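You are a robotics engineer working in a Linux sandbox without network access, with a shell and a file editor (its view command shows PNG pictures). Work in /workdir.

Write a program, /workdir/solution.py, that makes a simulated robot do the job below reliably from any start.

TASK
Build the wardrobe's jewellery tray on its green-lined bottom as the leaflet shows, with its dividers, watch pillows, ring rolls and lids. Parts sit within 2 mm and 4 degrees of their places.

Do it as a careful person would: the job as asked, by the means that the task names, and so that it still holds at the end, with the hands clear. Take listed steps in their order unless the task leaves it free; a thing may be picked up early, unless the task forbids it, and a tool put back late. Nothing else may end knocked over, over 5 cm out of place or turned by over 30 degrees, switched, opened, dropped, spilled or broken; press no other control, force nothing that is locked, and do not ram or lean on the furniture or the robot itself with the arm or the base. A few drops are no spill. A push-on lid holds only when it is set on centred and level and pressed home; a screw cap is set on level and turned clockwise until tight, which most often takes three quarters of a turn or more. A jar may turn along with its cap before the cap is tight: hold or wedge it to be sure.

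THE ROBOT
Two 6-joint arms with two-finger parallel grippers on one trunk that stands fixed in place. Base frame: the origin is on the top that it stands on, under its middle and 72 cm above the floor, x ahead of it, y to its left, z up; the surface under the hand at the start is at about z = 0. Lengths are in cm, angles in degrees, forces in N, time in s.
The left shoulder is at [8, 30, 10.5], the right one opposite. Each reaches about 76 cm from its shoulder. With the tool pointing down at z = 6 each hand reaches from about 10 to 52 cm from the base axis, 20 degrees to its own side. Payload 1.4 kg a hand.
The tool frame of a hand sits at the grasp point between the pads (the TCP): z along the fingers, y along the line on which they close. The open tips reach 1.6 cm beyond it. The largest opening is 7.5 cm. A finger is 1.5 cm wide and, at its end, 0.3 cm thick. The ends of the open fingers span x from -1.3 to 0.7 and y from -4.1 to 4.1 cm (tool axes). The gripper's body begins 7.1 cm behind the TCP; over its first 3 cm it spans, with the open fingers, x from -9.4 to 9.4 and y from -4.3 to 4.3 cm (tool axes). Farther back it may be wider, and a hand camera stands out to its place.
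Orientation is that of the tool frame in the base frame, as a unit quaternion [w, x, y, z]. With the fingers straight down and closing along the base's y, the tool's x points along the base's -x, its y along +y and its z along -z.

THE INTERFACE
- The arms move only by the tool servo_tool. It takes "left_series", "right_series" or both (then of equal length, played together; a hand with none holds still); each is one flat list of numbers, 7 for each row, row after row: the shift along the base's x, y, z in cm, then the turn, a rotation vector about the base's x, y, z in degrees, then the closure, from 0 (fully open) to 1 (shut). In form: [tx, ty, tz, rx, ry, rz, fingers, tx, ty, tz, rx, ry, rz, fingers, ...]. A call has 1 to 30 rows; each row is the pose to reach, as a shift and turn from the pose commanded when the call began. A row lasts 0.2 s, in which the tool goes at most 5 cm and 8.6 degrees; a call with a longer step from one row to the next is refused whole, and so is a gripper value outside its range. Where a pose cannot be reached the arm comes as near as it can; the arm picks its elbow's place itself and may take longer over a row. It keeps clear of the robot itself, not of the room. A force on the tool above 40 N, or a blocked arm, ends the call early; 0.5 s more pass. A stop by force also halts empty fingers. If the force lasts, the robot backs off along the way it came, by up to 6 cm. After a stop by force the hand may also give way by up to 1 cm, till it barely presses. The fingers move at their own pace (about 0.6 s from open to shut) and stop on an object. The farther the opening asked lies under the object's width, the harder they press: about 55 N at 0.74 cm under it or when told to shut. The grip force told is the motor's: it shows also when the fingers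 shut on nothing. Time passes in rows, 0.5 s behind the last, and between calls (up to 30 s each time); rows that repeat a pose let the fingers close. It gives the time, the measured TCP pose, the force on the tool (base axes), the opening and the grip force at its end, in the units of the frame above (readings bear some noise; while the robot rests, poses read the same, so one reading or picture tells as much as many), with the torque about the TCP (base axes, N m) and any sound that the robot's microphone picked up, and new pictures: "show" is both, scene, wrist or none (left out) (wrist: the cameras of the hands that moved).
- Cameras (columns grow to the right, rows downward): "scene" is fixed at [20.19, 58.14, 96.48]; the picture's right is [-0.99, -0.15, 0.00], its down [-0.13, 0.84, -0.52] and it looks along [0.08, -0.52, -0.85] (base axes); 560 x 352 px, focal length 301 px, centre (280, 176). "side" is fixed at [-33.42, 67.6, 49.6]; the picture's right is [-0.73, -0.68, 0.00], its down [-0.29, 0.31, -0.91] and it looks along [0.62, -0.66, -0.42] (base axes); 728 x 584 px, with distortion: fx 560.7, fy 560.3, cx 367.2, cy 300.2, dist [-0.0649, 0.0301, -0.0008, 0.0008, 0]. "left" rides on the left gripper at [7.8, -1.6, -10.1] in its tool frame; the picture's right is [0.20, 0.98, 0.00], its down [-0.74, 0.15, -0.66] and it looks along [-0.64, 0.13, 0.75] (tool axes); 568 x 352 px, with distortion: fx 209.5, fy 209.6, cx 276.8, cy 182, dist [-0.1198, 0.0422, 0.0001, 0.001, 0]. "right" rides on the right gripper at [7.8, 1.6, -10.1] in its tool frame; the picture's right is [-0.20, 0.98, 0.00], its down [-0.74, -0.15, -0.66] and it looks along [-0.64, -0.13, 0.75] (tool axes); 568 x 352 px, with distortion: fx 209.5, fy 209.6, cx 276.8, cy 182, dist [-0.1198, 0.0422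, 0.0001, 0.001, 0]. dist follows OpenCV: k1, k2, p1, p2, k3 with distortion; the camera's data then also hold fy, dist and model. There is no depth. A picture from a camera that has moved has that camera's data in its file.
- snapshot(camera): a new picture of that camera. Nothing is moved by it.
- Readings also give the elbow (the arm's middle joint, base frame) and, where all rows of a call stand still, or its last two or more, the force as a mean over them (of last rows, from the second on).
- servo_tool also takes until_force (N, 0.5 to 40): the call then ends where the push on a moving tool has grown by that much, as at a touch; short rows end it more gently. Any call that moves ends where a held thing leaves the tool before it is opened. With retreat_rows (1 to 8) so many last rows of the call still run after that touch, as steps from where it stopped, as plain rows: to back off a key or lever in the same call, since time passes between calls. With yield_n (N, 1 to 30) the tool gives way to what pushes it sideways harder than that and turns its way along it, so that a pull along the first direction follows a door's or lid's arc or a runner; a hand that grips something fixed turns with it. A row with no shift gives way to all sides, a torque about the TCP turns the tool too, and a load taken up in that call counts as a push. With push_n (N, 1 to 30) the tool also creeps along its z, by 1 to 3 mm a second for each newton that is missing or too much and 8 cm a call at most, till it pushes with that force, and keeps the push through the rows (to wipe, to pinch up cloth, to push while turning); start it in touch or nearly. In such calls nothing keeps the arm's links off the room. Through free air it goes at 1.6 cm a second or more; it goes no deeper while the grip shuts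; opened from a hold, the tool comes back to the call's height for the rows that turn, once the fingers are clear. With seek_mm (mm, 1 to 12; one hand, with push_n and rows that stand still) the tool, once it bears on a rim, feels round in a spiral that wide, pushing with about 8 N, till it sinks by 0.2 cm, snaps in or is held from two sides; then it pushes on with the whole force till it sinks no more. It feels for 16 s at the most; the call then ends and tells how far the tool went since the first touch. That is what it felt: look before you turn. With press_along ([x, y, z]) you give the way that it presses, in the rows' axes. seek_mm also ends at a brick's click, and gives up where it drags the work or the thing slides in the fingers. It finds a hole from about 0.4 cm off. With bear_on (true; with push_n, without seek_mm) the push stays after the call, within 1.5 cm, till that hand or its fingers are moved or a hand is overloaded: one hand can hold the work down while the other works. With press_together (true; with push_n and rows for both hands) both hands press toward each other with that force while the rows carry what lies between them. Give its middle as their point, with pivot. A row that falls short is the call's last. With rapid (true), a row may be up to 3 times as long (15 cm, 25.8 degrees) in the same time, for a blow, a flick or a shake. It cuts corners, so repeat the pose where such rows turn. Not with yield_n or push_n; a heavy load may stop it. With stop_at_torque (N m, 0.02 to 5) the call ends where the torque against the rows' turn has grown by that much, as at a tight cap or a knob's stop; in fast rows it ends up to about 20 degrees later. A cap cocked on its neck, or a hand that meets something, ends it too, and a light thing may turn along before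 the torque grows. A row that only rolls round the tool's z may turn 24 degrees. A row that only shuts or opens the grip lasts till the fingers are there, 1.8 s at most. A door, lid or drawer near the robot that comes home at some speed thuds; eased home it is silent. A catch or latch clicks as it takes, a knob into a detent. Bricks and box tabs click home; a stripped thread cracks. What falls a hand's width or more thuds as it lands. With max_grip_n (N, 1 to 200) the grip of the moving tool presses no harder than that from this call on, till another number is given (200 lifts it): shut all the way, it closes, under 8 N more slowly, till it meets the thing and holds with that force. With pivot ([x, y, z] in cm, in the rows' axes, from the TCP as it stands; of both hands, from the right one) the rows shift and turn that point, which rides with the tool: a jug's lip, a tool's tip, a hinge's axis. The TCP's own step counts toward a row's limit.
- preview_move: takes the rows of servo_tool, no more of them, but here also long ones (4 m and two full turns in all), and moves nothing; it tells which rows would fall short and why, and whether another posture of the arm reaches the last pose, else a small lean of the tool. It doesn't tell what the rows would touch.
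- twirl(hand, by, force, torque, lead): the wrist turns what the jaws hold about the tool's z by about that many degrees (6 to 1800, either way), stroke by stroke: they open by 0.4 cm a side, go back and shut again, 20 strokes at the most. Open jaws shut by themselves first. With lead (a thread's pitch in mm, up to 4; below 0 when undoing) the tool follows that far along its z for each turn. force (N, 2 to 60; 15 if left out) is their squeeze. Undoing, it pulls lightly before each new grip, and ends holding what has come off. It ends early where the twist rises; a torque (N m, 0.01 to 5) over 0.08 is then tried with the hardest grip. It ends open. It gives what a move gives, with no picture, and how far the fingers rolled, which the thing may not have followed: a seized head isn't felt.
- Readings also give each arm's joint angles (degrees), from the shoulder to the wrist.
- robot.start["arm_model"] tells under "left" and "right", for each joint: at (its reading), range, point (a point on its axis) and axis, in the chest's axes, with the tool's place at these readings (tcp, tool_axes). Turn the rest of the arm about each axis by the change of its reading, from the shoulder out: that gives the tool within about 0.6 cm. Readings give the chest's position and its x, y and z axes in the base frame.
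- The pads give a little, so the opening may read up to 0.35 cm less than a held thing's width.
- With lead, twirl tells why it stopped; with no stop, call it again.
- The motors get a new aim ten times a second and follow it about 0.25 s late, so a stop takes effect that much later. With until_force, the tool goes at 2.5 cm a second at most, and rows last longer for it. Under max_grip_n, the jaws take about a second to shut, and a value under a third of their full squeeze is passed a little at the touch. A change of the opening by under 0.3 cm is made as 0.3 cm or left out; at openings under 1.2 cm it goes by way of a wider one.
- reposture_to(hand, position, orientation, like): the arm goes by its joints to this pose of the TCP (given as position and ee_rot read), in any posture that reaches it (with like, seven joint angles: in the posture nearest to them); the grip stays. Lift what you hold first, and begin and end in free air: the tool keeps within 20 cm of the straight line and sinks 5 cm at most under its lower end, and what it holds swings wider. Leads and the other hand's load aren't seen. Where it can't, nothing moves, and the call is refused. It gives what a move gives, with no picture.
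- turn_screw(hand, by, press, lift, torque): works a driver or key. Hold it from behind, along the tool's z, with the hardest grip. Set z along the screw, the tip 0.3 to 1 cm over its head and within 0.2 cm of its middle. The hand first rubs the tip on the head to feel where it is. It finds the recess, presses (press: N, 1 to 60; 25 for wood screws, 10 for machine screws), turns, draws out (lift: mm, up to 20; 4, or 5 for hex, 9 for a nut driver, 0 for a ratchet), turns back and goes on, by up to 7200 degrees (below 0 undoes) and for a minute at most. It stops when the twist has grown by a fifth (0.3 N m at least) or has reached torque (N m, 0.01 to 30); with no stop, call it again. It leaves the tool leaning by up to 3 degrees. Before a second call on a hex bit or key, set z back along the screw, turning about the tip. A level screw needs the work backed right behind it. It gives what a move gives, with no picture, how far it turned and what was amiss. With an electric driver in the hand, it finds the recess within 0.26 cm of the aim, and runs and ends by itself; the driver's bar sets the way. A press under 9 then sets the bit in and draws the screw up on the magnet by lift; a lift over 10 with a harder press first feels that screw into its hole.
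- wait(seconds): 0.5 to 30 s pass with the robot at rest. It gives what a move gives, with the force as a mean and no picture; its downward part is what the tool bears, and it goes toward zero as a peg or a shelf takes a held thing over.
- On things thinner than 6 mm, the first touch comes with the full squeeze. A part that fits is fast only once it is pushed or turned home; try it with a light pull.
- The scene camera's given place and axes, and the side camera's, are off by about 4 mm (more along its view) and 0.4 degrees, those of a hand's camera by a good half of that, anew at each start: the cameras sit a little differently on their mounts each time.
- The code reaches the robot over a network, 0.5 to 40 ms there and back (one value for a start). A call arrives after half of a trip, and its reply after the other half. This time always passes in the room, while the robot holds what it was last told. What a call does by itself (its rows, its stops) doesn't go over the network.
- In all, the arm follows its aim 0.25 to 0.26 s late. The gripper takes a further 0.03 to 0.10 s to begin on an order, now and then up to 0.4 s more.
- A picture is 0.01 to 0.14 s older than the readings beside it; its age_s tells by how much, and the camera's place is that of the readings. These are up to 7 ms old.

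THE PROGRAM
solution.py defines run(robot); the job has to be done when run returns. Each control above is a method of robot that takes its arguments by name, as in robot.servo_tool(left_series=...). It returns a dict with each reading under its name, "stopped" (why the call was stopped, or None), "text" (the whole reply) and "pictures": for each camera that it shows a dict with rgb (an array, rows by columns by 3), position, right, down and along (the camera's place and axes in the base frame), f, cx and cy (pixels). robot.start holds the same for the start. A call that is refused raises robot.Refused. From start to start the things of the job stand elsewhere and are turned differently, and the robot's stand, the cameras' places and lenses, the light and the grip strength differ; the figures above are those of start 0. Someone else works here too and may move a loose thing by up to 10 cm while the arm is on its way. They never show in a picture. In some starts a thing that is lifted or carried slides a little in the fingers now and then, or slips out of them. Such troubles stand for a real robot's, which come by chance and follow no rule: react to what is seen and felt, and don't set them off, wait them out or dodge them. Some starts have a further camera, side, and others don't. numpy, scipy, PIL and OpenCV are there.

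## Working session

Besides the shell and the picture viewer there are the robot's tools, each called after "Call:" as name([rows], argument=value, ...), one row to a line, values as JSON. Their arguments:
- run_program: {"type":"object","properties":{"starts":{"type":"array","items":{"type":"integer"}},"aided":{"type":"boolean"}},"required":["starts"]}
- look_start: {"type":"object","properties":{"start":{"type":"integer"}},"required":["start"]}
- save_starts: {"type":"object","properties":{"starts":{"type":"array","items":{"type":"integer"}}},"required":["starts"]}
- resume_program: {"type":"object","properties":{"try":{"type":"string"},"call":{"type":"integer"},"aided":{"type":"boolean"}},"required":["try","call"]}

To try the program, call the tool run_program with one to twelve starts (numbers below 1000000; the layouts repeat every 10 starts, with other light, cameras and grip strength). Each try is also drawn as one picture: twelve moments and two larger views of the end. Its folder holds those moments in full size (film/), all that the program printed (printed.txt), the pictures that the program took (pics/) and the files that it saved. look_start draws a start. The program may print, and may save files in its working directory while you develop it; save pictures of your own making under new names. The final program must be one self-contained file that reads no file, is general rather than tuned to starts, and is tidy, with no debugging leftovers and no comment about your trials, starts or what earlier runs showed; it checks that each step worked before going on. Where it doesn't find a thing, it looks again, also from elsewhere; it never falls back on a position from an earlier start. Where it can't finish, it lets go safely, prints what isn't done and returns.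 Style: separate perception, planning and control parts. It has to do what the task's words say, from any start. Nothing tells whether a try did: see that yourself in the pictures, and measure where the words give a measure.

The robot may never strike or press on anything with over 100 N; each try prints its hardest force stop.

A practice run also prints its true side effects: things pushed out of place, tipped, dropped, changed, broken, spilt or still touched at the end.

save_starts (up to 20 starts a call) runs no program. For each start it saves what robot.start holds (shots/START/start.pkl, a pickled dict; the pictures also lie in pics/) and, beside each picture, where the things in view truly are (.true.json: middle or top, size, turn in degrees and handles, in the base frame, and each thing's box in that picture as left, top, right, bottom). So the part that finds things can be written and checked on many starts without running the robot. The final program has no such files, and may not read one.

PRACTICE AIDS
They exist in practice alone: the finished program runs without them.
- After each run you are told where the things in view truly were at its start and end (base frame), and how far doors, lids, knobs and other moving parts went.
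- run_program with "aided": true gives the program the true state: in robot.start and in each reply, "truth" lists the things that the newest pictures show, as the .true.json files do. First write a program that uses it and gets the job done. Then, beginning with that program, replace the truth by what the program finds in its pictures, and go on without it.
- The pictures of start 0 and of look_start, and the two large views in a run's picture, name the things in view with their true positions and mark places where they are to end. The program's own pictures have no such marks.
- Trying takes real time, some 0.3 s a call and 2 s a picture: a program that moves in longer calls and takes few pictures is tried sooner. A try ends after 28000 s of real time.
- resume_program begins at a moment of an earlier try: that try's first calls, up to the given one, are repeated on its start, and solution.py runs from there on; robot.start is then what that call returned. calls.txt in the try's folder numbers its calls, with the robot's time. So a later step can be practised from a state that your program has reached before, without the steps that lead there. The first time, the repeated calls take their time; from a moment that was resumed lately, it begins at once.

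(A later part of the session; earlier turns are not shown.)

```bash
cd /workdir; python - <<'E'
import cv2,numpy as np,glob
d='runs/053_start194/pics/'
fs=['006_scene','007_side','010_left','012_left','015_left','017_left','032_left','034_left','037_left','060_left','062_left','065_left']
ims=[]
for f in fs:
    im=cv2.resize(cv2.imread(d+f+'.png'),(560,352)); cv2.putText(im,f,(5,20),0,.7,(0,255,255),2); ims.append(im)
cv2.imwrite('tmp/a.png',np.vstack([np.hstack(ims[i:i+3]) for i in range(0,12,3)]))
E
cat src/70_job.py | sed -n 1,75p; ls dev
```

```text
# ======================================================================================
# Control: looking around
# ======================================================================================

# Points on the robot's left whose surroundings, with those on its right, cover the arms' reach.
LOOKOUTS = np.array([(14, 54, 0), (40, 42, 0), (42, 12, 0), (14, 12, 0)], float)


class Scout:
    """Moves the cameras about for the finder."""

    def __init__(self, robot, planner, arms):
        self.robot, self.planner, self.arms = robot, planner, arms
        self.tracker, self.finder = planner.tracker, Finder(planner.tracker)
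        self.first_views = [self.tracker.view(*item) for item in robot.start['pictures'].items()]
        self.visited, self.surveyed = [], False

    def fixed_views(self):
        for arm in self.arms.values():
            arm.park()
        return [snapshot(self.robot, self.tracker, camera)
                for camera in self.tracker.cameras if camera not in SIDES]

    def look(self, side, target, radius, lowest, unlike):
        self.arms[other_side(side)].park()
        self.arms[side].travel(self.planner.viewpoint(side, target, radius, lowest, unlike))
        return self.arms[side].view()

    def tour(self, targets, radius, lowest):
        """A view of each point, by the nearer hand and from where it has not lately looked."""
        views = []
        for target in targets:
            views.append(self.look(SIDES[int(target[Y] < 0)], target, radius, lowest, self.visited))
            self.visited = self.visited[-11:] + [views[-1].pose[:3, 3]]
        return views

    def tour_of_table(self):
        targets = np.vstack([LOOKOUTS, LOOKOUTS * (1, -1, 1)])
        on_table = cell_values(ndimage.binary_dilation(self.finder.table, iterations=20), targets)
        return self.tour(targets[on_table], 12, 18)

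    def survey(self):
        """Finds everything for the first time."""
        for arm in self.arms.values():
            arm.travel(np.r_[arm.hand.joints[0], RAISED[1:]])
        views = self.first_views + self.fixed_views()
        self.finder.glance(views)
        views += self.tour_of_table()
        self.finder.first_look(views)
        self.finder.take_stock(views, [AT_REST])
        self.finder.glance(views)
        if self.tracker.lost(*KIT, *HOLDERS):
            self.finder.take_stock(views[-8:] + self.tour_of_table(), [AT_REST])
        self.surveyed = True

    def search(self, point):
        """Finds out what has changed around a point, and looks elsewhere for what is gone."""
        views, target = [], point.clip((10, -70, 0), (60, 70, 0))
        for more in (lambda: self.tour([target] * 3, 11, 14) + self.fixed_views(),
                     self.tour_of_table):
            views += more()
            self.finder.sift(views, .5)
            if self.tracker.lost(*KIT, *HOLDERS):
                self.finder.take_stock(views, [AT_REST, TUMBLED])
            if not self.tracker.lost(*KIT):
                break


# ======================================================================================
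# Control: the job
# ======================================================================================

MOST_STEPS, MOST_TROUBLES = 120, 25
aid.py
att.py
chk.py
core0.py
cp.py
ed.py
err.py
err2.py
geom.py
hooks.py
last.py
lg.sh
lib.py
mon.sh
moves.py
run_aided.py
run_craft.py
run_far.py
run_few.py
run_full.py
run_jam.py
run_pin.py
run_prev.py
run_prev2.py
run_rim.py
run_survey.py
slips.py
st1.py
sum.sh
t1.py
t10.py
t11.py
t12.py
t13.py
t14.py
t15.py
t16.py
t17.py
t18.py
t19.py
t2.py
t20.py
t21.py
t22.py
t23.py
t24.py
t25.py
t26.py
t27.py
t28.py
t29.py
t3.py
t30.py
t31.py
t32.py
t4.py
t40.py
t41.py
t42.py
t43.py
t44.py
t5.py
t50.py
t51.py
t52.py
t53.py
t54.py
t55.py
t56.py
t57.py
t6.py
t60.py
t61.py
t62.py
t63.py
t64.py
t65.py
t7.py
t70.py
t71.py
t72.py
t73.py
t74.py
t75.py
t76.py
t8.py
t9.py
v.py
```

View /workdir/tmp/a.png

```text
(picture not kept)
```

```bash
cd /workdir; cat src/30_pictures.py
```

```text
# ======================================================================================
# Perception: pictures
# ======================================================================================

# Colours as shares of the bare table's: brightness L, warmth R - B and tint R + B - 2 G. Each
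# row: material; mean and spread of L; for warmth and for tint, value at L = 0, slope and spread.
COLOURS = (
    (TABLE, .9, .25, .03, -.02, .05, 0, 0, .016),
    (WALNUT, .41, .2, .222, .05, .055, -.012, .127, .022),
    (WALNUT, .09, .05, .02, 1.6, .035, -.01, -.1, .022),        # in the shade
    (GREEN, .5, .13, -.036, 0, .035, -.09, -.25, .04),
    (GREEN, .13, .13, .05, -.05, .045, -.11, -.15, .035),       # in the shade
    (PINE, .7, .3, .28, .183, .06, -.071, .015, .025),
    (PINE, 1.15, .13, -.04, .42, .06, -.045, 0, .025),          # in the light
    (RED, .39, .16, .255, .353, .07, .325, .434, .08),
    (RED, .12, .06, .06, 1.7, .05, .12, 1.3, .06),              # in the shade
    (CREAM, .96, .3, .105, .157, .032, -.032, -.005, .016),
    (BRASS, .6, .35, .377, .359, .08, -.053, -.204, .04),
    (UNKNOWN, .18, .13, .035, 0, .035, 0, .02, .018),           # mostly the gripper's black
)

# What each material may be taken for, as pine is for cream where the light falls on it.
LOOKS = np.eye(UNKNOWN + 1, dtype=np.float32)
LOOKS[[BRASS, CREAM], PINE] = LOOKS[PINE, BRASS] = 1


def material_odds(light, warmth, tint):
    odds = np.zeros(light.shape + (UNKNOWN + 1,), np.float32)
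    for material, l0, ls, w0, w1, ws, t0, t1, ts in COLOURS:
        misfit = ((light - l0) / ls) ** 2 + ((warmth - w0 - w1 * light) / ws) ** 2 \
            + ((tint - t0 - t1 * light) / ts) ** 2
        odds[..., material] += np.exp(-.5 * misfit) / (ls * ws * ts)
    return (odds / (odds.sum(2, keepdims=True) + 5)).astype(np.float16)


def sample(image, uv):
    """The image's channels at pixel positions of shape (rows, columns, 2)."""
    parts = [cv2.remap(np.ascontiguousarray(image[..., i:i + 4], np.float32), uv.astype(np.float32),
                       None, cv2.INTER_LINEAR, borderMode=cv2.BORDER_REPLICATE)
             for i in range(0, image.shape[2], 4)]
    return np.dstack(parts)


def camera_pose(picture):
    u, _, v = np.linalg.svd(np.array([picture['right'], picture['down'], picture['along']]).T)
    return pose(picture['position'], u @ v)


class View:
    """A picture with its lens, its pose and, for each pixel, the odds of each material."""

    def __init__(self, picture, whites):
        self.rgb = picture['rgb']
        self.size = np.array(self.rgb.shape[1::-1])
        self.pose = camera_pose(picture)
        self.focal = np.array([picture['f'], picture.get('fy', picture['f'])], float)
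        self.centre = np.array([picture['cx'], picture['cy']]) - .5
        self.distortion = np.array(picture.get('dist', np.zeros(5)), float)
        smooth = cv2.GaussianBlur(self.rgb.astype(np.float32), (0, 0), .6)
        red, green, blue = cv2.split(smooth / self.table_colour(smooth, whites))
        light, warmth = (red + green + blue) / 3, red - blue
        self.light, self.warmth = light.astype(np.float16), warmth.astype(np.float16)
        self.materials = material_odds(light, warmth, red + blue - 2 * green)

    def table_colour(self, image, whites):
        """The bare table's colour: the bluest common grey where the table should be. Its hue
        is pooled with that in the camera's earlier pictures, to which it is added."""
        uv, depth = self.project(grid(np.arange(3, 55, 1.), np.arange(-55, 55, 1.), (0,)))
        u, v = uv[self.inside(uv) & (depth > 1)].astype(int).T
        seen = image[v, u]
        hue = seen / (seen.mean(1, keepdims=True) + 1)
        grey = (seen.mean(1) > 100) & (np.abs(hue - 1) < .11).all(1)
        if grey.sum() > 60:
            warmth = hue[grey, 0] - hue[grey, 2]
            whites.append(np.median(seen[grey][warmth < np.percentile(warmth, 20) + .04], 0))
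        known = np.array(whites or [(180, 180, 180)], np.float32)
        return np.median(known / known.mean(1, keepdims=True), 0) * known[-1].mean()

    def project(self, points):
        local = (points - self.pose[:3, 3]) @ self.pose[:3, :3]
        x, y = np.moveaxis(np.clip(local[..., :2] / np.maximum(local[..., 2:], 1e-3), -3, 3), -1, 0)
        k1, k2, p1, p2, k3 = self.distortion
        r = x * x + y * y
        gain = 1 + r * (k1 + r * (k2 + r * k3))
        bent = np.stack([x * gain + 2 * p1 * x * y + p2 * (r + 2 * x * x),
                         y * gain + 2 * p2 * x * y + p1 * (r + 2 * y * y)], -1)
        return bent * self.focal + self.centre, local[..., 2]

    def rays(self, uv):
        """The rays through pixels, each as long as one unit of depth."""
        lens = np.array([[self.focal[0], 0, self.centre[0]], [0, self.focal[1], self.centre[1]],
                         [0, 0, 1]])
        xy = cv2.undistortPointsIter(np.ascontiguousarray(uv, float).reshape(-1, 1, 2), lens,
                                     self.distortion, None, None, (3, 20, 1e-7)).reshape(-1, 2)
        return np.c_[xy, np.ones(len(xy))] @ self.pose[:3, :3].T

    def slopes(self, edges):
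        """How far edge points move across their edges, in pixels, for a cm along each base axis."""
        return np.stack([((self.project(edges.point + d)[0] - edges.uv) * edges.across).sum(1)
                         for d in 1e-3 * np.eye(3)], 1) / 1e-3

    def inside(self, uv, border=1):
        return ((uv > border) & (uv < self.size - 1 - border)).all(-1)

    def pixels(self, stride):
        """The middles of the squares of a grid over the picture."""
        v, u = np.mgrid[:self.size[1]:stride, :self.size[0]:stride]
        return np.dstack([u, v]) + (stride - 1) / 2

    def hide(self, scene, stride=6):
        """Marks the pixels that the things of a scene cover, and some around them."""
        uv = self.pixels(stride)
        covered = cast(self.pose[:3, 3], self.rays(uv), scene)[2].reshape(uv.shape[:2]) >= 0
        self.clear = ~ndimage.binary_dilation(covered).repeat(stride, 0).repeat(stride, 1)

    def shows(self, points):
        """Whether points are in the picture and not hidden."""
        uv, depth = self.project(points)
        u, v = np.moveaxis(np.clip(uv, 0, self.size - 1).astype(int), -1, 0)
        return self.inside(uv) & (depth > 2) & self.clear[v, u]


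# What a camera may see: placed shapes, and balls (x, y, z, radius) that only hide things.
Scene = namedtuple('Scene', 'things balls')


def alone(shape, T):
    return Scene([(shape, T)], np.zeros((0, 4)))


def cast(origin, rays, scene):
    """What rays meet first: depth, index of the thing, material and normal."""
    count = len(rays)
    depth, normal = np.full(count, 1e4), np.zeros((count, 3))
    thing, material = np.full(count, -1), np.full(count, -1)
    for index, (shape, T) in enumerate(scene.things):
        start, local = apply(inv(T), origin), rays @ T[:3, :3] + 1e-9
        a, b = (shape.low - start) / local, (shape.high - start) / local
        enter, leave = np.minimum(a, b).max(1), np.maximum(a, b).min(1)
        near = np.flatnonzero((enter < leave) & (leave > 0) & (enter < depth))
        for solid in shape.solids if len(near) else ():
            slope = local[near] @ solid.planes[:, :3].T + 1e-12
            reach = -(solid.planes[:, :3] @ start + solid.planes[:, 3]) / slope
            entries = np.where(slope < 0, reach, -1e9)
            enter, leave = entries.max(1), np.where(slope > 0, reach, 1e9).min(1)
            met = (enter < leave) & (enter > 0) & (enter < depth[near])
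            hit = near[met]
            depth[hit], thing[hit], material[hit] = enter[met], index, solid.material
            normal[hit] = 0 if solid.smooth else \
                solid.planes[entries[met].argmax(1), :3] @ T[:3, :3].T
    centres, lengths = scene.balls[:, :3] - origin, (rays ** 2).sum(1)[:, None]
    closest = rays @ centres.T / lengths
    within = (centres ** 2).sum(1) - closest ** 2 * lengths < scene.balls[:, 3] ** 2
    hidden = (within & (closest > 0) & (closest < depth[:, None])).any(1)
    depth[hidden], thing[hidden], material[hidden] = 0, -1, UNKNOWN
    return depth, thing, material, normal


def outline(view, shape, T):
    """Rows of point, step and smoothness along a thing's edges and curved outlines."""
    rows = [np.c_[shape.edges, np.zeros(len(shape.edges))]]
    for solid in shape.solids:
        seen = apply(inv(view.pose) @ T, solid.cloud) if solid.smooth else None
        if seen is not None and seen[:, Z].min() > 1:
            order = cv2.convexHull((seen[:, :2] / seen[:, 2:]).astype(np.float32),
                                   returnPoints=False)[:, 0]
            for a, b in zip(solid.cloud[order], solid.cloud[np.roll(order, -1)]):
                count = max(1, int(norm(b - a) / .3))
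                step = (b - a) / count
                rows.append(np.c_[a + np.outer(np.arange(count) + .5, step),
                                  np.tile([*step, 1], (count, 1))])
    return np.vstack(rows)


def expected_edges(view, scene, count):
    """The edge points of the scene's first things that should show in a view."""
    rows = [np.zeros((0, 10))]
    for index, (shape, T) in enumerate(scene.things[:count]):
        edge = outline(view, shape, T)
        points = apply(T, edge[:, :3])
        uv, depth = view.project(points)
        step = 10 * (view.project(points + .1 * edge[:, 3:6] @ T[:3, :3].T)[0] - uv)
        length = norm(step, axis=1) + 1e-9
        thinned = np.diff(np.floor(np.cumsum(np.minimum(length / 3, 1))), prepend=0) > 0
        keep = (depth > 2) & view.inside(uv, 4) & (length > .2) & thinned
        rows.append(np.c_[np.full(len(uv), index), points, uv, step[:, ::-1] * (-1, 1)
                          / length[:, None], depth, edge[:, 6]][keep])
    rows = np.vstack(rows)
    if not len(rows):
        return None
    owner, uv, across, depth = rows[:, 0].astype(int), rows[:, 4:6], rows[:, 6:8], rows[:, 8]
    probes = uv[:, None] + np.array([-2.2, -.3, .3, 2.2])[:, None] * across[:, None]
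    met, thing, material, normal = [a.reshape(len(rows), 4, *a.shape[1:]) for a in
                                    cast(view.pose[:3, 3], view.rays(probes), scene)]
    slack = np.where(rows[:, 9] > 0, 1.2, .15 + .012 * depth)
    own = ((thing == owner[:, None]) & (np.abs(met - depth[:, None]) < slack[:, None]))[:, 1:3]
    alike = (np.diff(material) == 0) & (np.abs(np.diff(normal, axis=1)).sum(2) < .3)
    shows = own.any(1) & (met[:, 1:3].min(1) > depth - slack) & ~alike[:, 1] \
        & (material != UNKNOWN).all(1)
    lit = (normal[:, ::3, Z] > .7) & (thing[:, ::3] == owner[:, None])
    same = material[:, 0] == material[:, 3]
    worth = np.where(alike[:, 0] & alike[:, 2], 1, .15) * np.where(same & ~lit.any(1), .15, 1) \
        * np.where(rows[:, 3] < .45, .15, 1)
    edges = dict(owner=owner, point=rows[:, 1:4], uv=uv, across=across, depth=depth, worth=worth,
                 material=material[:, ::3], brighter=same * np.diff(lit.astype(int))[:, 0])
    return SimpleNamespace(**{k: v[shows] for k, v in edges.items()}) if shows.any() else None


def edge_scores(view, edges, reach):
    """Looks across each expected edge in steps of half a pixel. Gives for each step how well
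    the picture shows this edge there (0 to 1), and the exact offset at which it does."""
    half = int(2 * reach) + 4
    offsets = np.arange(-half, half + 1) / 2
    line = edges.uv[:, None] + offsets[:, None] * edges.across[:, None]
    along = (edges.across[:, ::-1] * (1, -1))[:, None]
    profile = sum(sample(view.rgb, line + d * along) for d in (-1, 0, 1)) / 3
    slope = norm(profile[:, 3:-1] - profile[:, 1:-3] + .7 * (profile[:, 4:] - profile[:, :-4]),
                 axis=2) / 2.4
    a, b, c = slope[:, 1:-3], slope[:, 2:-2], slope[:, 3:-1]
    odds, rows = sample(view.materials, line) @ LOOKS, np.arange(len(line))
    before, after = (np.where(this[:, None] >= 0, odds[rows, :, this], 1 - odds[rows, :, other])
                     for this, other in (edges.material.T, edges.material.T[::-1]))
    light = profile.sum(2) + 1
    contrast = (light[:, 8:] - light[:, :-8]) / (light[:, 8:] + light[:, :-8])
    score = ((b >= a) & (b > c) & (b > 3.5)) * b / (b + 12) \
        * (.08 + before[:, :-8]) * (.08 + after[:, 8:]) \
        * np.where(contrast * edges.brighter[:, None] < 0, .15, 1)
    peak = np.clip(.25 * (a - c) / np.minimum(a - 2 * b + c, -1e-6), -.5, .5)
    exact = offsets[4:-4] + peak + .39 * contrast       # blur moves edges to their dark side
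    return np.minimum(1, score / .3), exact
```

```bash
cd /workdir; cat src/35_tracker.py
```

```text
# ======================================================================================
# Perception: tracking the things, the hands and the cameras in one Kalman filter
# ======================================================================================

class Frame:
    """A pose that is estimated relative to its parent's."""

    def __init__(self, tracker, value, spread, parent=None):
        self.value, self.parent = value, parent
        self.slot = tracker.enrol(self, spread)

    def moved(self, value, step):
        return nudge(value, step)

    @property
    def pose(self):
        return self.parent.pose @ self.value if self.parent else self.value

    def jacobian(self, size):
        """The frame's twist about the base origin for a change of each state."""
        J = self.parent.jacobian(size) if self.parent else np.zeros((6, size))
        axes = self.parent.pose[:3, :3] if self.parent else np.eye(3)
        J[:, self.slot] += screws(axes, self.pose[:3, 3])
        return J


class Body(Frame):
    """A thing in the room."""

    def __init__(self, tracker, kind):
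        super().__init__(tracker, np.eye(4), np.zeros(6))
        self.kind, self.shape = kind, SHAPES[kind]
        self.known, self.place = False, None
        self.evidence = np.zeros(4)     # for each way round that a board may be

    @property
    def middle(self):
        return apply(self.pose, self.shape.middle)

    @property
    def is_held(self):
        return isinstance(self.parent, Hand)

    @property
    def length_axis(self):
        """The direction of its length, or of the tray's if it is part of that."""
        return (self.parent if isinstance(self.parent, Body) else self).pose[:3, X]

    def includes(self, other):
        return self in (other, other.parent)


class Hand(Frame):
    """Where a tool truly is: the motors' readings, corrected by errors that are estimated."""
    BASE, OFFSET, SAG, PLAY = slice(0, 6), slice(6, 12), slice(12, 15), slice(15, 21)
    PLAY_SPREAD = np.array([.13, .07, .07, .08, .1, .12])

    def __init__(self, tracker, start, side):
        spread = np.r_[1, 1, .4, .8, .8, .8, [2] * 6, [.6] * 3, self.PLAY_SPREAD]
        super().__init__(tracker, np.zeros(len(spread)), spread)
        self.side, self.chain = side, Chain(start, side)
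        self.joints = self.chain.inverse(read_pose(start, side))
        self.opening = start[side + '_gripper_width']

    def moved(self, value, step):
        return value + step

    def levers(self, q):
        """How far the hand's weight is out from each pitch joint, in arm lengths."""
        links = self.chain.links(q * (0, 1, 1, 1, 1, 1))
        weight = links[5][..., X, 3] + 3 * links[5][..., X, Z]
        return np.stack([weight - link[..., X, 3] for link in links[1:4]], -1) / 30

    def bend(self, q):
        """How far the joints lie from their readings, but for their play."""
        return self.value[self.OFFSET] + (self.value[self.SAG] * self.levers(q)) @ np.eye(6)[1:4]

    def stand(self):
        """How the whole arm is displaced."""
        return nudge(pose(self.chain.base), self.value[self.BASE]) @ pose(-self.chain.base)

    def true_joints(self):
        return self.joints + self.bend(self.joints) + self.value[self.PLAY]

    @property
    def pose(self):
        return self.stand() @ self.chain.forward(self.true_joints())

    def readings_for(self, poses):
        """The joint readings at which the tool truly has these poses."""
        q = self.chain.inverse(inv(self.stand()) @ poses)
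        return q - self.bend(q - self.value[self.OFFSET])

    def pose_at(self, q):
        """The true tool pose at joint readings."""
        return self.stand() @ self.chain.forward(q + self.bend(q))

    def balls_at(self, q):
        return apply(self.stand(), self.chain.balls(q + self.bend(q)))

    def jacobian(self, size):
        links = self.stand() @ np.array(self.chain.links(self.true_joints())[:6])
        axes = links[range(6), :3, (Z, Y, Y, Y, X, Z)] * np.array([-1, 1, 1, 1, -1, -1])[:, None]
        joints = np.c_[np.radians(np.cross(links[:, :3, 3], axes)), axes].T
        J = np.zeros((6, size))
        J[:, self.slot] = np.c_[screws(np.eye(3), links[0, :3, 3]), joints,
                                joints[:, 1:4] * self.levers(self.joints), joints]
        return J


class Support(namedtuple('Support', 'expected share expected_along share_along')):
    """How many edge points of a body a view should show and the share that it does; and the
    same for those points that tell where it is along its length."""

    @property
    def poor(self):
        return self.share < .35 or self.expected_along > 8 and self.share_along < .2

    @property
    def good(self):
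        return self.share > .7 and (self.expected_along < 8 or self.share_along > .45)

    @property
    def merit(self):
        along = (self.share_along - .5) * self.expected_along / (self.expected_along + 3)
        return self.share + .3 * along


def support_of(edges, index, axis):
    worth = edges.worth * (edges.owner == index)
    along = worth * ((edges.slopes @ axis) ** 2 > .3 * (edges.slopes ** 2).sum(1))
    return Support(*[v for w in (worth, along)
                     for v in (w.sum(), w @ edges.met / (w.sum() + 1e-9))])


def pooled(supports):
    counts, shares = np.array(supports).reshape(-1, 2, 2).T
    return Support(*np.c_[counts.sum(1), (counts * shares).sum(1) / (counts.sum(1) + 1e-9)].ravel())


def joint_support(support, body):
    """The support of a body together with the parts that are in it."""
    return pooled([seen for part, seen in support.items() if body.includes(part)])


def best_shift(scores, start, basis, rng):
    """The mix of the basis' columns, each with a unit prior, that moves edge points from
    their start offsets onto the best scores. Narrows down a cloud of random mixes."""
    rows, middle = np.arange(len(scores))[:, None], scores.shape[1] // 2
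    cloud = 1.4 * rng.normal(size=(basis.shape[1], 1500))
    sizes = norm(basis, axis=0) / np.sqrt(len(scores)) + 1e-6
    for blur in np.geomspace(max(1, .3 * norm(sizes)), .8, 4):
        width = int(6 * blur)
        bell = np.exp(-.5 * (np.arange(-width, width + 1) / (2 * blur)) ** 2)
        smooth = ndimage.grey_dilation(np.log(scores + 1e-3), structure=np.log(bell)[None])
        where = np.rint(middle + 2 * (start[:, None] + basis @ cloud)).astype(int)
        merit = np.exp(smooth)[rows, np.clip(where, 0, 2 * middle)].sum(0) \
            / np.sqrt(len(scores)) - .15 * (cloud ** 2).sum(0)
        elite = cloud[:, np.argsort(-merit)[:30]]
        spread = np.minimum(.6, .7 * blur / sizes)[:, None]
        cloud = np.c_[elite, np.tile(elite, 20) + spread * rng.normal(size=(len(elite), 600))]
    return elite[:, 0]


class Tracker:
    """Fits the models of all things to the edges in each new picture."""

    def __init__(self, start):
        self.covariance, self.frames = np.zeros((0, 0)), []
        self.stock = [Body(self, kind) for kind in SHAPES for _ in range(1 + (kind in PLACES))]
        self.hands = {side: Hand(self, start, side) for side in SIDES}
        self.cameras, self.lenses, self.whites = {}, {}, {}
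        for name, picture in start['pictures'].items():
            if name in SIDES:
                mount = inv(read_pose(start, name)) @ camera_pose(picture)
                self.cameras[name] = Frame(self, mount, [.2] * 3 + [.25] * 3, self.hands[name])
                lens = self.lenses[name] = View(picture, [])
                lens.pose = np.eye(4)
                lens.hide(alone(gripper_shape(name, FULL_OPENING), inv(mount)))
            else:
                self.cameras[name] = Frame(self, camera_pose(picture), [.5] * 3 + [.35] * 3)

    @property
    def size(self):
        return len(self.covariance)

    @property
    def bases(self):
        return [hand.chain.base for hand in self.hands.values()]

    @property
    def bodies(self):
        """The things whose places are known."""
        return [body for body in self.stock if body.known and getattr(body.parent, 'known', True)]

    @property
    def resting(self):
        return [body for body in self.bodies if not body.is_held]

    def all(self, kind):
        return [body for body in self.bodies if body.kind == kind]

    @property
    def tray(self):
        return next(body for body in self.stock if body.kind == BOTTOM)

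    def whole(self, kind):
        """The shape of a kind of thing; the tray's with the parts that are in it."""
        parts = [body for body in self.stock if body.parent is self.tray and kind == BOTTOM]
        more = [Solid(apply(part.value, solid.cloud), solid.material)
                for part in parts for solid in part.shape.solids]
        return Shape(SHAPES[kind].solids + more) if more else SHAPES[kind]

    def held_by(self, side):
        return next((body for body in self.bodies if body.parent is self.hands[side]), None)

    def lost(self, *kinds):
        return [body for body in self.stock if body.kind in kinds and not body.known]

    def enrol(self, frame, spread):
        slot = slice(self.size, self.size + len(spread))
        self.frames.append(frame)
        self.covariance = np.pad(self.covariance, (0, len(spread)))
        self.loosen(slot, spread)
        return slot

    def loosen(self, slot, spread):
        """Adds doubt to some states."""
        self.covariance[slot, slot] += np.diag(np.square(spread, dtype=float))

    def forget(self, slot, spread):
        """Drops all that was known of some states."""
        self.covariance[slot, :] = self.covariance[:, slot] = 0
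        self.loosen(slot, spread)

    def put(self, body, value, spread, parent=None):
        """Starts anew from a guess at a body's pose."""
        body.value, body.parent, body.known, body.evidence = value, parent, True, np.zeros(4)
        self.forget(body.slot, spread)

    def lose(self, body):
        """Takes a body as gone from where it was."""
        body.value, body.parent, body.place, body.known = body.pose, None, None, False

    def attach(self, body, parent, spread):
        """Lets a body move with another frame from now on, or with none."""
        old, T = body.jacobian(self.size), body.pose
        body.parent, body.value = parent, inv(parent.pose) @ T if parent else T
        carried = body.jacobian(self.size)
        own = carried[:, body.slot].copy()
        carried[:, body.slot] = 0
        change = np.eye(self.size)
        change[body.slot] = np.linalg.solve(own, old - carried)
        self.covariance = change @ self.covariance @ change.T
        self.loosen(body.slot, spread)

    def seat_of(self, body):
        """The seat in which a resting body lies, or None."""
        if self.tray.known and body.kind in PLACES:
            return seat_of(body.kind, inv(self.tray.pose) @ body.pose)
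        return None

    def note_places(self):
        """Takes the parts that lie in a seat as belonging to the tray, and no others."""
        for body in self.resting:
            if self.tray.known and body.kind in PLACES:
                body.place = self.seat_of(body)
                self.attach(body, None if body.place is None else self.tray, np.zeros(6))
                if body.place is not None and body.kind in IN_GROOVES:
                    along = (inv(body.place) @ body.value)[X, 3]
                    body.value = body.value @ shift(np.clip(along, -.15, .15) - along)

    def unsettle(self, body, amount, slide=1):
        """Adds the doubt that a thing has moved: where it rests, or along the pads that hold it,
        in which it may slide and swing; a lid may also twist about its round knob."""
        if body.is_held:
            swing = np.r_[np.radians(np.cross((0, 1, 0), body.value[:3, 3])), 0, 1, 0]
            twist = np.r_[0, 0, 0, body.value[:3, Z]] * (body.kind == LID)
            ways = np.c_[np.eye(6)[:, (X, Z)] * (2 * slide, slide), 6 * swing, 12 * twist]
            self.covariance[body.slot, body.slot] += amount ** 2 * ways @ ways.T
            self.loosen(body.slot, amount * np.array([0, .2, 0, 8, 0, 4]) * (body.kind in CUSHIONS))
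        else:
            level = (1, 1, 1, 5, 5, 5) if body.parent else (1, 1, .05, .7, .7, 6)
            self.loosen(body.slot, amount * np.array(level))

    def follow(self, reply, loaded=False):
        """Takes in the readings after a move."""
        self.assume({side: (hand.chain.inverse(read_pose(reply, side)),
                            reply[side + '_gripper_width'])
                     for side, hand in self.hands.items()}, loaded)

    def stance(self):
        return {side: (hand.joints, hand.opening) for side, hand in self.hands.items()}

    def assume(self, stance, loaded=False):
        """Sets the joints and openings of both hands; each move adds doubt."""
        for side, hand in self.hands.items():
            travel = np.abs(stance[side][0] - hand.joints).max()
            hand.joints, hand.opening = stance[side]
            if travel > .1:
                offset, play = (slice(hand.slot.start + part.start, hand.slot.start + part.stop)
                                for part in (hand.OFFSET, hand.PLAY))
                self.loosen(offset, np.full(6, .012 * np.sqrt(travel)))
                self.forget(play, hand.PLAY_SPREAD * (2.5 if loaded else 1))
                hand.value[hand.PLAY] = 0

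    def relative_rows(self, body, other, points, directions):
        """How points of a body move along directions against another frame, for each state."""
        J = body.jacobian(self.size) - (other.jacobian(self.size) if other else 0)
        return np.c_[directions, np.radians(np.cross(points, directions))] @ J

    def constrain(self, body, other, points, axis, level, spread):
        """Takes in that points of a body lie at a level on an axis of another frame."""
        frame = other.pose if other else np.eye(4)
        points = apply(body.pose, points)
        J = self.relative_rows(body, other, points, np.tile(frame[:3, axis], (len(points), 1)))
        error = apply(inv(frame), points)[:, axis] - level
        gain = self.covariance @ J.T @ inv(J @ self.covariance @ J.T + spread ** 2 * np.eye(len(J)))
        self.set_state(self.state(), -gain @ error)
        self.covariance -= gain @ J @ self.covariance

    def state(self):
        return [frame.value for frame in self.frames]

    def set_state(self, state, step):
        for frame, value in zip(self.frames, state):
            frame.value = frame.moved(value, step[frame.slot])

    def scene(self, camera, bodies):
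        """Some bodies, then the robot as it stands."""
        things, balls = [(body.shape, body.pose) for body in bodies], []
        for side, hand in self.hands.items():
            things.append((gripper_shape(side, hand.opening), hand.pose))
            arm = np.c_[hand.balls_at(hand.joints), BALL_RADII]
            balls.append(arm[LINK_BALLS[:, 0] < 3] if side == camera else arm)
        return Scene(things, np.vstack(balls + [MAST_BALLS]))

    def view(self, camera, picture):
        view = View(picture, self.whites.setdefault(camera, []))
        view.camera, view.pose, view.stance = camera, self.cameras[camera].pose, self.stance()
        self.mask(view)
        return view

    def mask(self, view):
        """Marks what the robot and its loads hide in a view."""
        view.robot = self.scene(view.camera, [body for body in self.bodies if body.is_held])
        view.hide(view.robot)

    def linearise(self, view):
        """The edges to expect in a view, and how each state would move them, in pixels."""
        camera = self.cameras[view.camera]
        view.pose = camera.pose
        edges = expected_edges(view, self.scene(view.camera, self.bodies), len(self.bodies))
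        if edges is None:
            return None, None
        edges.slopes, J = view.slopes(edges), np.zeros((len(edges.uv), self.size))
        for index, body in enumerate(self.bodies):
            if (own := edges.owner == index).any():
                J[own] = self.relative_rows(body, camera, edges.point[own], edges.slopes[own])
        return edges, J

    def search(self, view):
        """A first step for a view: the camera and then each doubtful body is tried in many
        poses, and takes the one that meets the most edges."""
        step, rng = np.zeros(self.size), np.random.default_rng(0)
        edges, J = self.linearise(view)
        if edges is None:
            return step
        doubt = np.sqrt(np.maximum(((J @ self.covariance) * J).sum(1), 0))
        reach = int(np.clip(3 * np.percentile(doubt, 98), 3, 40))
        scores = edge_scores(view, edges, reach)[0].astype(np.float32)
        camera = self.cameras[view.camera]
        frames = [camera.parent] * bool(camera.parent) + [camera]
        groups = [(np.r_[tuple(f.slot for f in frames)], edges.worth > .5)]
        for body in self.bodies:
            own = np.array([body.includes(part) for part in self.bodies])[edges.owner]
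            groups.append((np.r_[body.slot], (edges.worth > .5) & own))
        for states, rows in groups:
            values, vectors = np.linalg.eigh(self.covariance[np.ix_(states, states)])
            root = vectors * np.sqrt(np.maximum(values, 0))
            if rows.sum() < 6:
                continue
            u, sizes, v = np.linalg.svd(J[rows][:, states] @ root, full_matrices=False)
            if norm(sizes) / np.sqrt(rows.sum()) > 1:
                best = best_shift(scores[rows], J[rows] @ step, (u * sizes)[:, :6], rng)
                step[states] += root @ v[:6].T @ best
        return step

    def observe(self, view):
        """Fits everything to a view. Tells for each body how many edge points should show
        and what share of them does."""
        for body in self.bodies:
            self.loosen(body.slot, [.004] * 3 + [.02] * 3)
        state, prior, step = self.state(), self.covariance, self.search(view)
        support = {body: Support(0, 0, 0, 0) for body in self.bodies}
        for reach in (4, 2.5, 2):
            self.set_state(state, step)
            edges, J = self.linearise(view)
            if edges is None:
                self.set_state(state, 0 * step)
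                return support
            scores, exact = edge_scores(view, edges, reach)
            best = np.arange(len(J)), (scores * np.exp(-.8 * (exact / reach) ** 2)).argmax(1)
            trust, target = scores[best], exact[best] + J @ step
            believed = np.array([reach > 2 or s.share > .35 for s in support.values()])[edges.owner]
            weight = trust * edges.worth * believed / (1 if view.camera in SIDES else 6)
            for tolerance in np.geomspace(.7 * reach, .7, 4):
                weighted = J.T * (weight / (1 + ((J @ step - target) / tolerance) ** 2) ** 2)
                gain = np.linalg.solve(np.eye(self.size) + prior @ (weighted @ J), prior)
                step = gain @ (weighted @ target)
            edges.met = np.minimum(1, 2 * trust) * np.exp(-.5 * (J @ step - target) ** 2)
            support = {body: support_of(edges, index, body.length_axis)
                       for index, body in enumerate(self.bodies)}
        self.set_state(state, step)
        self.covariance = (gain + gain.T) / 2
        for body, seen in support.items():
            if body.parent is None and body.kind != BOTTOM and seen.expected > 5:
                self.loosen(body.slot, max(0, .75 - seen.share) * np.array([.6, .6, 0, 0, 0, 3]))
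        view.pose, view.edges = self.cameras[view.camera].pose, edges
        return support

    def is_pierced(self, body):
        """Whether a held body would have slid so far that the fingertips are inside it."""
        tips = apply(inv(body.value), finger_points(body.parent.opening + 1) - (0, 0, .2))
        return any(solid.distance(tips).min() < 0 for solid in body.shape.solids)

    def refit(self, view, body, amounts, guesses=()):
        """Fits everything to a view, granting that one body has moved by ever greater amounts,
        and then that it lies in some other poses, for as long as it fits badly. Keeps the first
        fit that is about as good as any."""
        state, prior, fits = self.state(), self.covariance, []
        for value, amount in [(body.value, amount) for amount in amounts] \
                + [(guess, amounts[-1]) for guess in guesses]:
            self.set_state(state, np.zeros(self.size))
            self.covariance, body.value = prior.copy(), value
            self.unsettle(body, amount)
            support = self.observe(view)
            seen = joint_support(support, body)
            wrong = seen.poor or body.is_held and self.is_pierced(body)
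            merit = seen.merit - .08 * len(fits) - .3 * wrong
            fits.append((merit, self.state(), self.covariance, support))
            if seen.good and not wrong:
                break
        _, state, self.covariance, support = max(fits, key=lambda fit: fit[0])
        self.set_state(state, np.zeros(self.size))
        view.pose = self.cameras[view.camera].pose
        return support

    def review(self, views):
        """Fits everything to earlier views, those that show the most first. Tells for each body
        how all of them together support it."""
        now, kept = self.stance(), self.covariance.copy()

        def worth(view):
            self.assume(view.stance)
            edges = self.linearise(view)[0]
            return view.camera not in SIDES, 0 if edges is None else edges.worth.sum()

        order, supports = sorted(views, key=worth, reverse=True), []
        self.covariance = kept
        for view in order:
            self.assume(view.stance)
            supports.append(self.observe(view))
            self.mask(view)
        self.assume(now)
        return {body: pooled([support[body] for support in supports]) for body in self.bodies}
```

```bash
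cd /workdir; cat runs/053_start194/pics/010_left.json; echo; cat runs/053_start194/pics/006_scene.json; echo; cat dev/run_survey.py; echo ----; cat dev/hooks.py | head -150; grep -l "find_table" dev/*.py; ls runs | tr '\n' ' '
```

```text
{"position": [17.54, 54.24, 31.99], "right": [-0.4006, -0.8214, -0.4062], "down": [-0.9053, 0.2864, 0.3137], "along": [-0.1414, 0.4933, -0.8583], "f": 209.5, "cx": 276.8, "cy": 182.0, "fy": 209.6, "dist": [-0.1198, 0.0422, 0.0001, 0.001, 0], "model": "radial", "age_s": 0.069}
{"position": [109.38, 33.92, 76.36], "right": [-0.1967, 0.9805, 0.0], "down": [0.6332, 0.127, -0.7635], "along": [-0.7486, -0.1502, -0.6458], "f": 451.7, "cx": 280.0, "cy": 176.0, "age_s": 0.09}
VERBOSE=False
def run(robot):
    DEV.robot=robot=Spy(robot); b=Builder(robot); truths=[]
    wrap(Tracker,'view',after=lambda *a: truths.extend(DEV.truth or robot.start['truth']))
    def stop(views):
        pickle.dump(({k:v for k,v in robot.start.items() if k!='text'},[v.raw for v in views],truths),open('survey2.pkl','wb')); raise KeyError
    b.finder.first_look=stop
    try: b.scout.survey()
    except KeyError: pass
----

# ---- development hooks
import pickle, time, os, sys, traceback
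np.set_printoptions(linewidth=200,precision=2,suppress=True)
DEV=SimpleNamespace(calls=0,t=0,log=open('log.txt','w',buffering=1),views=0,t0=time.time(),truth=None,rec=[],last=None,builder=None,truths=[],tag='')
def note(*a):
    print('[%d|%d|%.0f]'%(DEV.calls,DEV.views,DEV.t),*[(' '.join('%.2f'%v for v in x.ravel()) if isinstance(x,np.ndarray) else '%.2f'%x if isinstance(x,float) else x) for x in a],file=DEV.log)
class Spy:
    def __init__(s,r): s.r=r; s.start=r.start; s.Refused=r.Refused
    def __getattr__(s,n):
        f=getattr(s.r,n)
        def g(**k):
            DEV.calls+=1; rep=f(**k); DEV.t=rep.get('t',DEV.t)
            if 't' in rep and 'left_position' in rep: DEV.last=rep
            if rep.get('truth'): DEV.truth=rep['truth']; DEV.truths.append((DEV.calls,DEV.tag,k.get('camera'),rep['truth']))
            if rep.get('stopped') or any(w in rep['text'] for w in ('out of reach','thud','sound','heard')): note('REPLY',rep.get('stopped'),'|',*[l[:160] for l in rep['text'].split('\n') if any(w in l for w in ('out of reach','thud','sound','heard'))])
            return rep
        return g
def wrap(cls,name,before=None,after=None):
    f=getattr(cls,name)
    def g(s,*a,**k):
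        if before: before(s,*a,**k)
        r=f(s,*a,**k)
        if after: after(s,r,*a,**k)
        return r
    setattr(cls,name,g)
def truth_error(b):
    c=[(norm(np.array(t['centre'])-b.middle),t) for t in DEV.truth or [] if NAMES.get(t['name'])==b.kind]
    if not c: return '-'
    d,t=min(c,key=lambda x:x[0]); return 'T(%.1f %.1f %.1f tilt %s)'%(*(np.array(t['centre'])-b.middle),t['tilt'])
def viewed(tr,view,camera,picture):
    DEV.views+=1; view.number=DEV.views; view.raw=camera,picture,view.stance
wrap(Tracker,'view',after=viewed)
def save_view(view):
    os.makedirs('v',exist_ok=True); im=np.ascontiguousarray(draw(view,1.5)[...,::-1])
    cv2.putText(im,'%d c%d %s'%(view.number,DEV.calls,view.camera),(30,20),0,.6,(0,255,255),2); cv2.imwrite('v/%03d.jpg'%view.number,im,[1,80])
def observed(tr,sup,view):
    DEV.rec.append(sup); save_view(view)
wrap(Tracker,'observe',after=observed)
def refitting(tr,view,body,amounts,*a): DEV.rec=[]; DEV.was=body.value
def refitted(tr,sup,view,body,amounts,*a):
    d=difference(body.value,DEV.was)
    note('  view',view.camera,short(body.kind),'H' if body.is_held else '',*['%d/%.2f,%d/%.2f'%s[body] for s in DEV.rec],'moved %.2f %.1f'%(norm(d[:3]),norm(d[3:])),truth_error(body),'|',*['%s%.1f'%(short(b.kind),s.share) for b,s in sup.items() if s.expected>12 and b is not body and s.share<.6])
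wrap(Tracker,'refit',refitting,refitted)
class P(pickle.Pickler):
    def persistent_id(s,o):
        if isinstance(o,Spy): return 'robot'
        if isinstance(o,Shape): return next((k for k,v in SHAPES.items() if v is o),None)
        if isinstance(o,type) and globals().get(o.__name__) is o and o.__module__==Tracker.__module__: return 'class:'+o.__name__
class U(pickle.Unpickler):
    def persistent_load(s,k): return DEV.robot if k=='robot' else globals()[k[6:]] if k.startswith('class:') else SHAPES[k]
def dump(name,thing):
    os.makedirs('cp',exist_ok=True)
    with open('cp/%s.pkl'%name,'wb') as f: P(f).dump(thing)
def checkpoint(b):
    dump('%04d'%DEV.calls,(b,DEV.calls,DEV.views)); note('CHECKPOINT %.0fs'%(time.time()-DEV.t0))
def restore(path):
    b,DEV.calls,DEV.views=U(open(path,'rb')).load(); b.scout.surveyed=True; return b
def show_truth(b):
    tray=b.tracker.tray
    for t in DEV.truth or []:
        c=np.array(t['centre']); k=NAMES.get(t['name'])
        if k in KIT and norm(c-tray.middle)<16: note('   true',k,apply(inv(tray.pose),c),'yaw %.1f'%((t['yaw']-heading(tray.pose)+45)%90-45),'tilt',t['tilt'])
def stock(tr): return ['%s%s(%.0f,%.0f,%.1f)%s'%('' if b.known else 'LOST:',short(b.kind),*b.middle,'' if is_upright(b.pose) else '~') for b in tr.stock if b.place is None]
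wrap(Builder,'step',checkpoint)
wrap(Builder,'recover',lambda s:(checkpoint(s),note('RECOVER')),lambda s,r:note('FOUND',*stock(s.tracker)))
wrap(Scout,'survey',after=lambda s,r:(s.first_views.clear(),note('FOUND',*stock(s.tracker))))
wrap(Builder,'clear_away',after=lambda s,r:(s.scout.fixed_views(),placed(s,r,None,None)))
wrap(Builder,'take',lambda s,side,body,g:note('TAKE',body.kind,side,body.middle,g.use,'tilt %d'%np.degrees(np.arccos(-(body.pose@g.pose)[2,2])),'at',g.pose[:3,3]))
wrap(Builder,'stand',lambda s,arm,spot:note('STAND',spot[:3,3],heading(spot)))
wrap(Builder,'hand_over',lambda s,arm,offer,g:note('PASS',offer[:3,3],g.use))
wrap(Builder,'put_aside',lambda s,arm:note('ASIDE',arm.load.kind))
wrap(Builder,'pull_tray',lambda s,*a:note('PULL',s.tracker.tray.middle),lambda s,r,*a:note('PULLED',s.tracker.tray.middle,heading(s.tracker.tray.pose)))
wrap(Arm,'close_on',after=lambda s,r,b,g:note('  gripped',s.hand.opening))
for _n in ('start_near_end','start_far_end','push_home'): wrap(BoardFitting,_n,after=lambda s,r,k,_n=_n:note(' ',_n,k,s.depths(),'ok' if r else 'AGAIN'))
wrap(BlockFitting,'lower',after=lambda s,r,k:note('  lower',k,s.height(),'ok' if r else 'AGAIN'))
wrap(Fitting,'finish',lambda s,*a:note('  RELEASE',s.body.kind,difference(inv(s.tracker.tray.pose)@s.body.pose,s.seat)))
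def placed(s,r,arm,seat):
    note('PLACED',*['%s %.2f %s;'%(short(b.kind),norm(difference(b.value,b.place if b.place is not None else seat if seat is not None else b.value)[:3]),seat_error(b)) for b in s.tracker.bodies if b.parent is s.tracker.tray][-14:])
def seat_error(b):
    """true error of the part nearest to b, in the true tray frame"""
    tr=[t for t in DEV.truth or [] if NAMES.get(t['name'])==BOTTOM]; c=[(norm(np.array(t['centre'])-b.middle),i,t) for i,t in enumerate(DEV.truth or []) if NAMES.get(t['name'])==b.kind]
    if not tr or not c: return '?'
    t=min(c)[2]; T=flat(*tr[0]['centre'][:2],tr[0]['centre'][2]-.9,tr[0]['yaw']); p=apply(inv(T),t['centre'])
    e=min((p-apply(P,b.shape.middle) for P in PLACES[b.kind]),key=norm)
    return 'ok' if norm(e)<.22 and t['tilt']<3 else 'E(%.1f %.1f %.1f tilt %s)'%(*e,t['tilt'])
wrap(Builder,'inspect',after=lambda s,r,arm,body:placed(s,r,arm,body.value))
wrap(Builder,'press',lambda s,b:note('PRESS',b.kind),lambda s,r,b:placed(s,r,None,b.value) if b.kind in CUSHIONS else 0)
wrap(Arm,'ease_to',after=lambda s,r,T,*a,**k:note('  press',(inv(s.tracker.tray.pose)@s.hand.pose)[2,3]-FINGERTIP) if s.opening==0 and not s.load and k.get('touching') else 0)
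wrap(Trouble,'__init__',lambda s,*a:note('TROUBLE',*a))
def guarded(cls,name):
    f=getattr(cls,name)
    def g(s,*a):
        try: return f(s,*a)
        except Trouble: raise
        except Exception: note('CRASH',traceback.format_exc()[-1200:]); raise
    setattr(cls,name,g)
guarded(Scout,'survey'); guarded(Builder,'step'); guarded(Builder,'recover')
wrap(Finder,'sift',lambda s,views,least:dump('search%04d_%d'%(DEV.calls,len(views)),(s,[v.raw for v in views],DEV.truth)) if not os.path.exists('cp/search%04d_%d.pkl'%(DEV.calls,len(views))) else 0,lambda s,r,views,least:note('  sift',len(views),*['%s%s%.2f/%d'%('' if b.known else 'LOST:',short(b.kind),b.support.share,b.support.expected) for b in s.tracker.stock if hasattr(b,'support') and (not b.known or b.support.share<.7 and b.support.expected>5)]))
def led(s,r,poses,touching=True):
    if VERBOSE: note('    lead',len(poses),'T' if touching else '','dq',s.hand.joints-s.posture(),'q',*s.hand.joints.round().astype(int),'F',*np.round(DEV.last[s.side+'_wrist_force']).astype(int),'w',s.hand.opening)
wrap(Arm,'lead',after=led)
wrap(BoardFitting,'note_far_end_on_rim',lambda s:note('  RIM',s.depths()))
wrap(Arm,'would_pass',after=lambda s,r,*a:note('  PREVIEW',r))

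def tagged(t): DEV.tag=t
wrap(Fitting,'arrive',lambda s,T:tagged('fit '+s.body.kind))
wrap(Fitting,'finish',after=lambda s,r,*a:tagged('released '+s.body.kind))
wrap(Builder,'press',lambda s,b:tagged('before press '+b.kind),lambda s,r,b:(tagged('pressed '+b.kind),s.arms['right' if s.arms['left'].is_parked() else 'left'].view()))
wrap(Builder,'take',lambda s,side,body,g:tagged('take '+body.kind))
wrap(Builder,'clear_away',lambda s:tagged('end'),lambda s,r:pickle.dump(DEV.truths,open('truths.pkl','wb')))
wrap(Finder,'turn_right',after=lambda s,r,b,v:note('    evidence',short(b.kind),b.evidence-b.evidence[0],'TURNED' if r else ''))
wrap(Builder,'shove',lambda s,side,body,touch,step:note('SHOVE',body.kind,side,body.middle,'by',step))
dev/t10.py
002_start6 003_start0 004_start0 005_start0 006_start10 006_start20 006_start30 007_start0 008_start0 009_start0 010_start0 011_start40 011_start41 011_start42 011_start43 011_start44 011_start45 011_start46 011_start47 011_start48 011_start49 012_start50 012_start51 012_start52 012_start53 012_start54 012_start55 012_start56 012_start57 012_start58 012_start59 013_start50 013_start52 013_start54 013_start55 013_start56 015_start50 015_start51 015_start52 015_start53 015_start54 015_start55 015_start56 015_start57 015_start58 015_start59 016_start60 016_start61 016_start62 016_start63 016_start65 017_start60 018_start64 018_start66 018_start67 018_start68 018_start69 018_start75 019_start64 020_start74 020_start79 021_start79 022_start79 023_start70 023_start71 023_start72 023_start73 023_start76 023_start77 023_start78 024_start60 025_start78 026_start71 027_start73 028_start80 028_start81 028_start82 028_start83 028_start84 028_start85 028_start86 028_start87 028_start88 028_start89 029_start84 030_start72 031_start104 031_start109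 031_start90 031_start91 031_start92 031_start93 031_start94 031_start95 031_start96 031_start97 031_start98 031_start99 032_start100 032_start101 032_start102 032_start103 032_start105 032_start106 032_start107 032_start108 033_start110 033_start112 033_start114 033_start116 033_start117 033_start119 033_start124 034_start112 035_start112 036_start130 036_start131 036_start132 036_start133 036_start134 036_start135 036_start136 036_start137 036_start138 036_start139 037_start140 037_start141 037_start142 037_start143 037_start144 037_start145 037_start146 037_start147 037_start148 037_start149 038_start140 038_start144 038_start148 039_start140 040_start140 041_start150 041_start151 041_start152 041_start153 041_start154 041_start155 041_start156 041_start157 041_start158 041_start159 042_start160 042_start161 042_start162 042_start163 042_start164 042_start165 042_start166 042_start167 042_start168 042_start169 043_start166 044_start166 045_start166 046_start166 047_start166 048_start169 049_start169 050_start169 051_start166 051_start169 051_start170 051_start171 051_start172 051_start173 051_start174 051_start175 051_start177 051_start178 052_start180 052_start181 052_start182 052_start183 052_start184 052_start185 052_start186 052_start187 052_start188 052_start189 053_start190 053_start191 053_start192 053_start193 053_start194 053_start195 053_start196 053_start197 053_start198 053_start199 
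```

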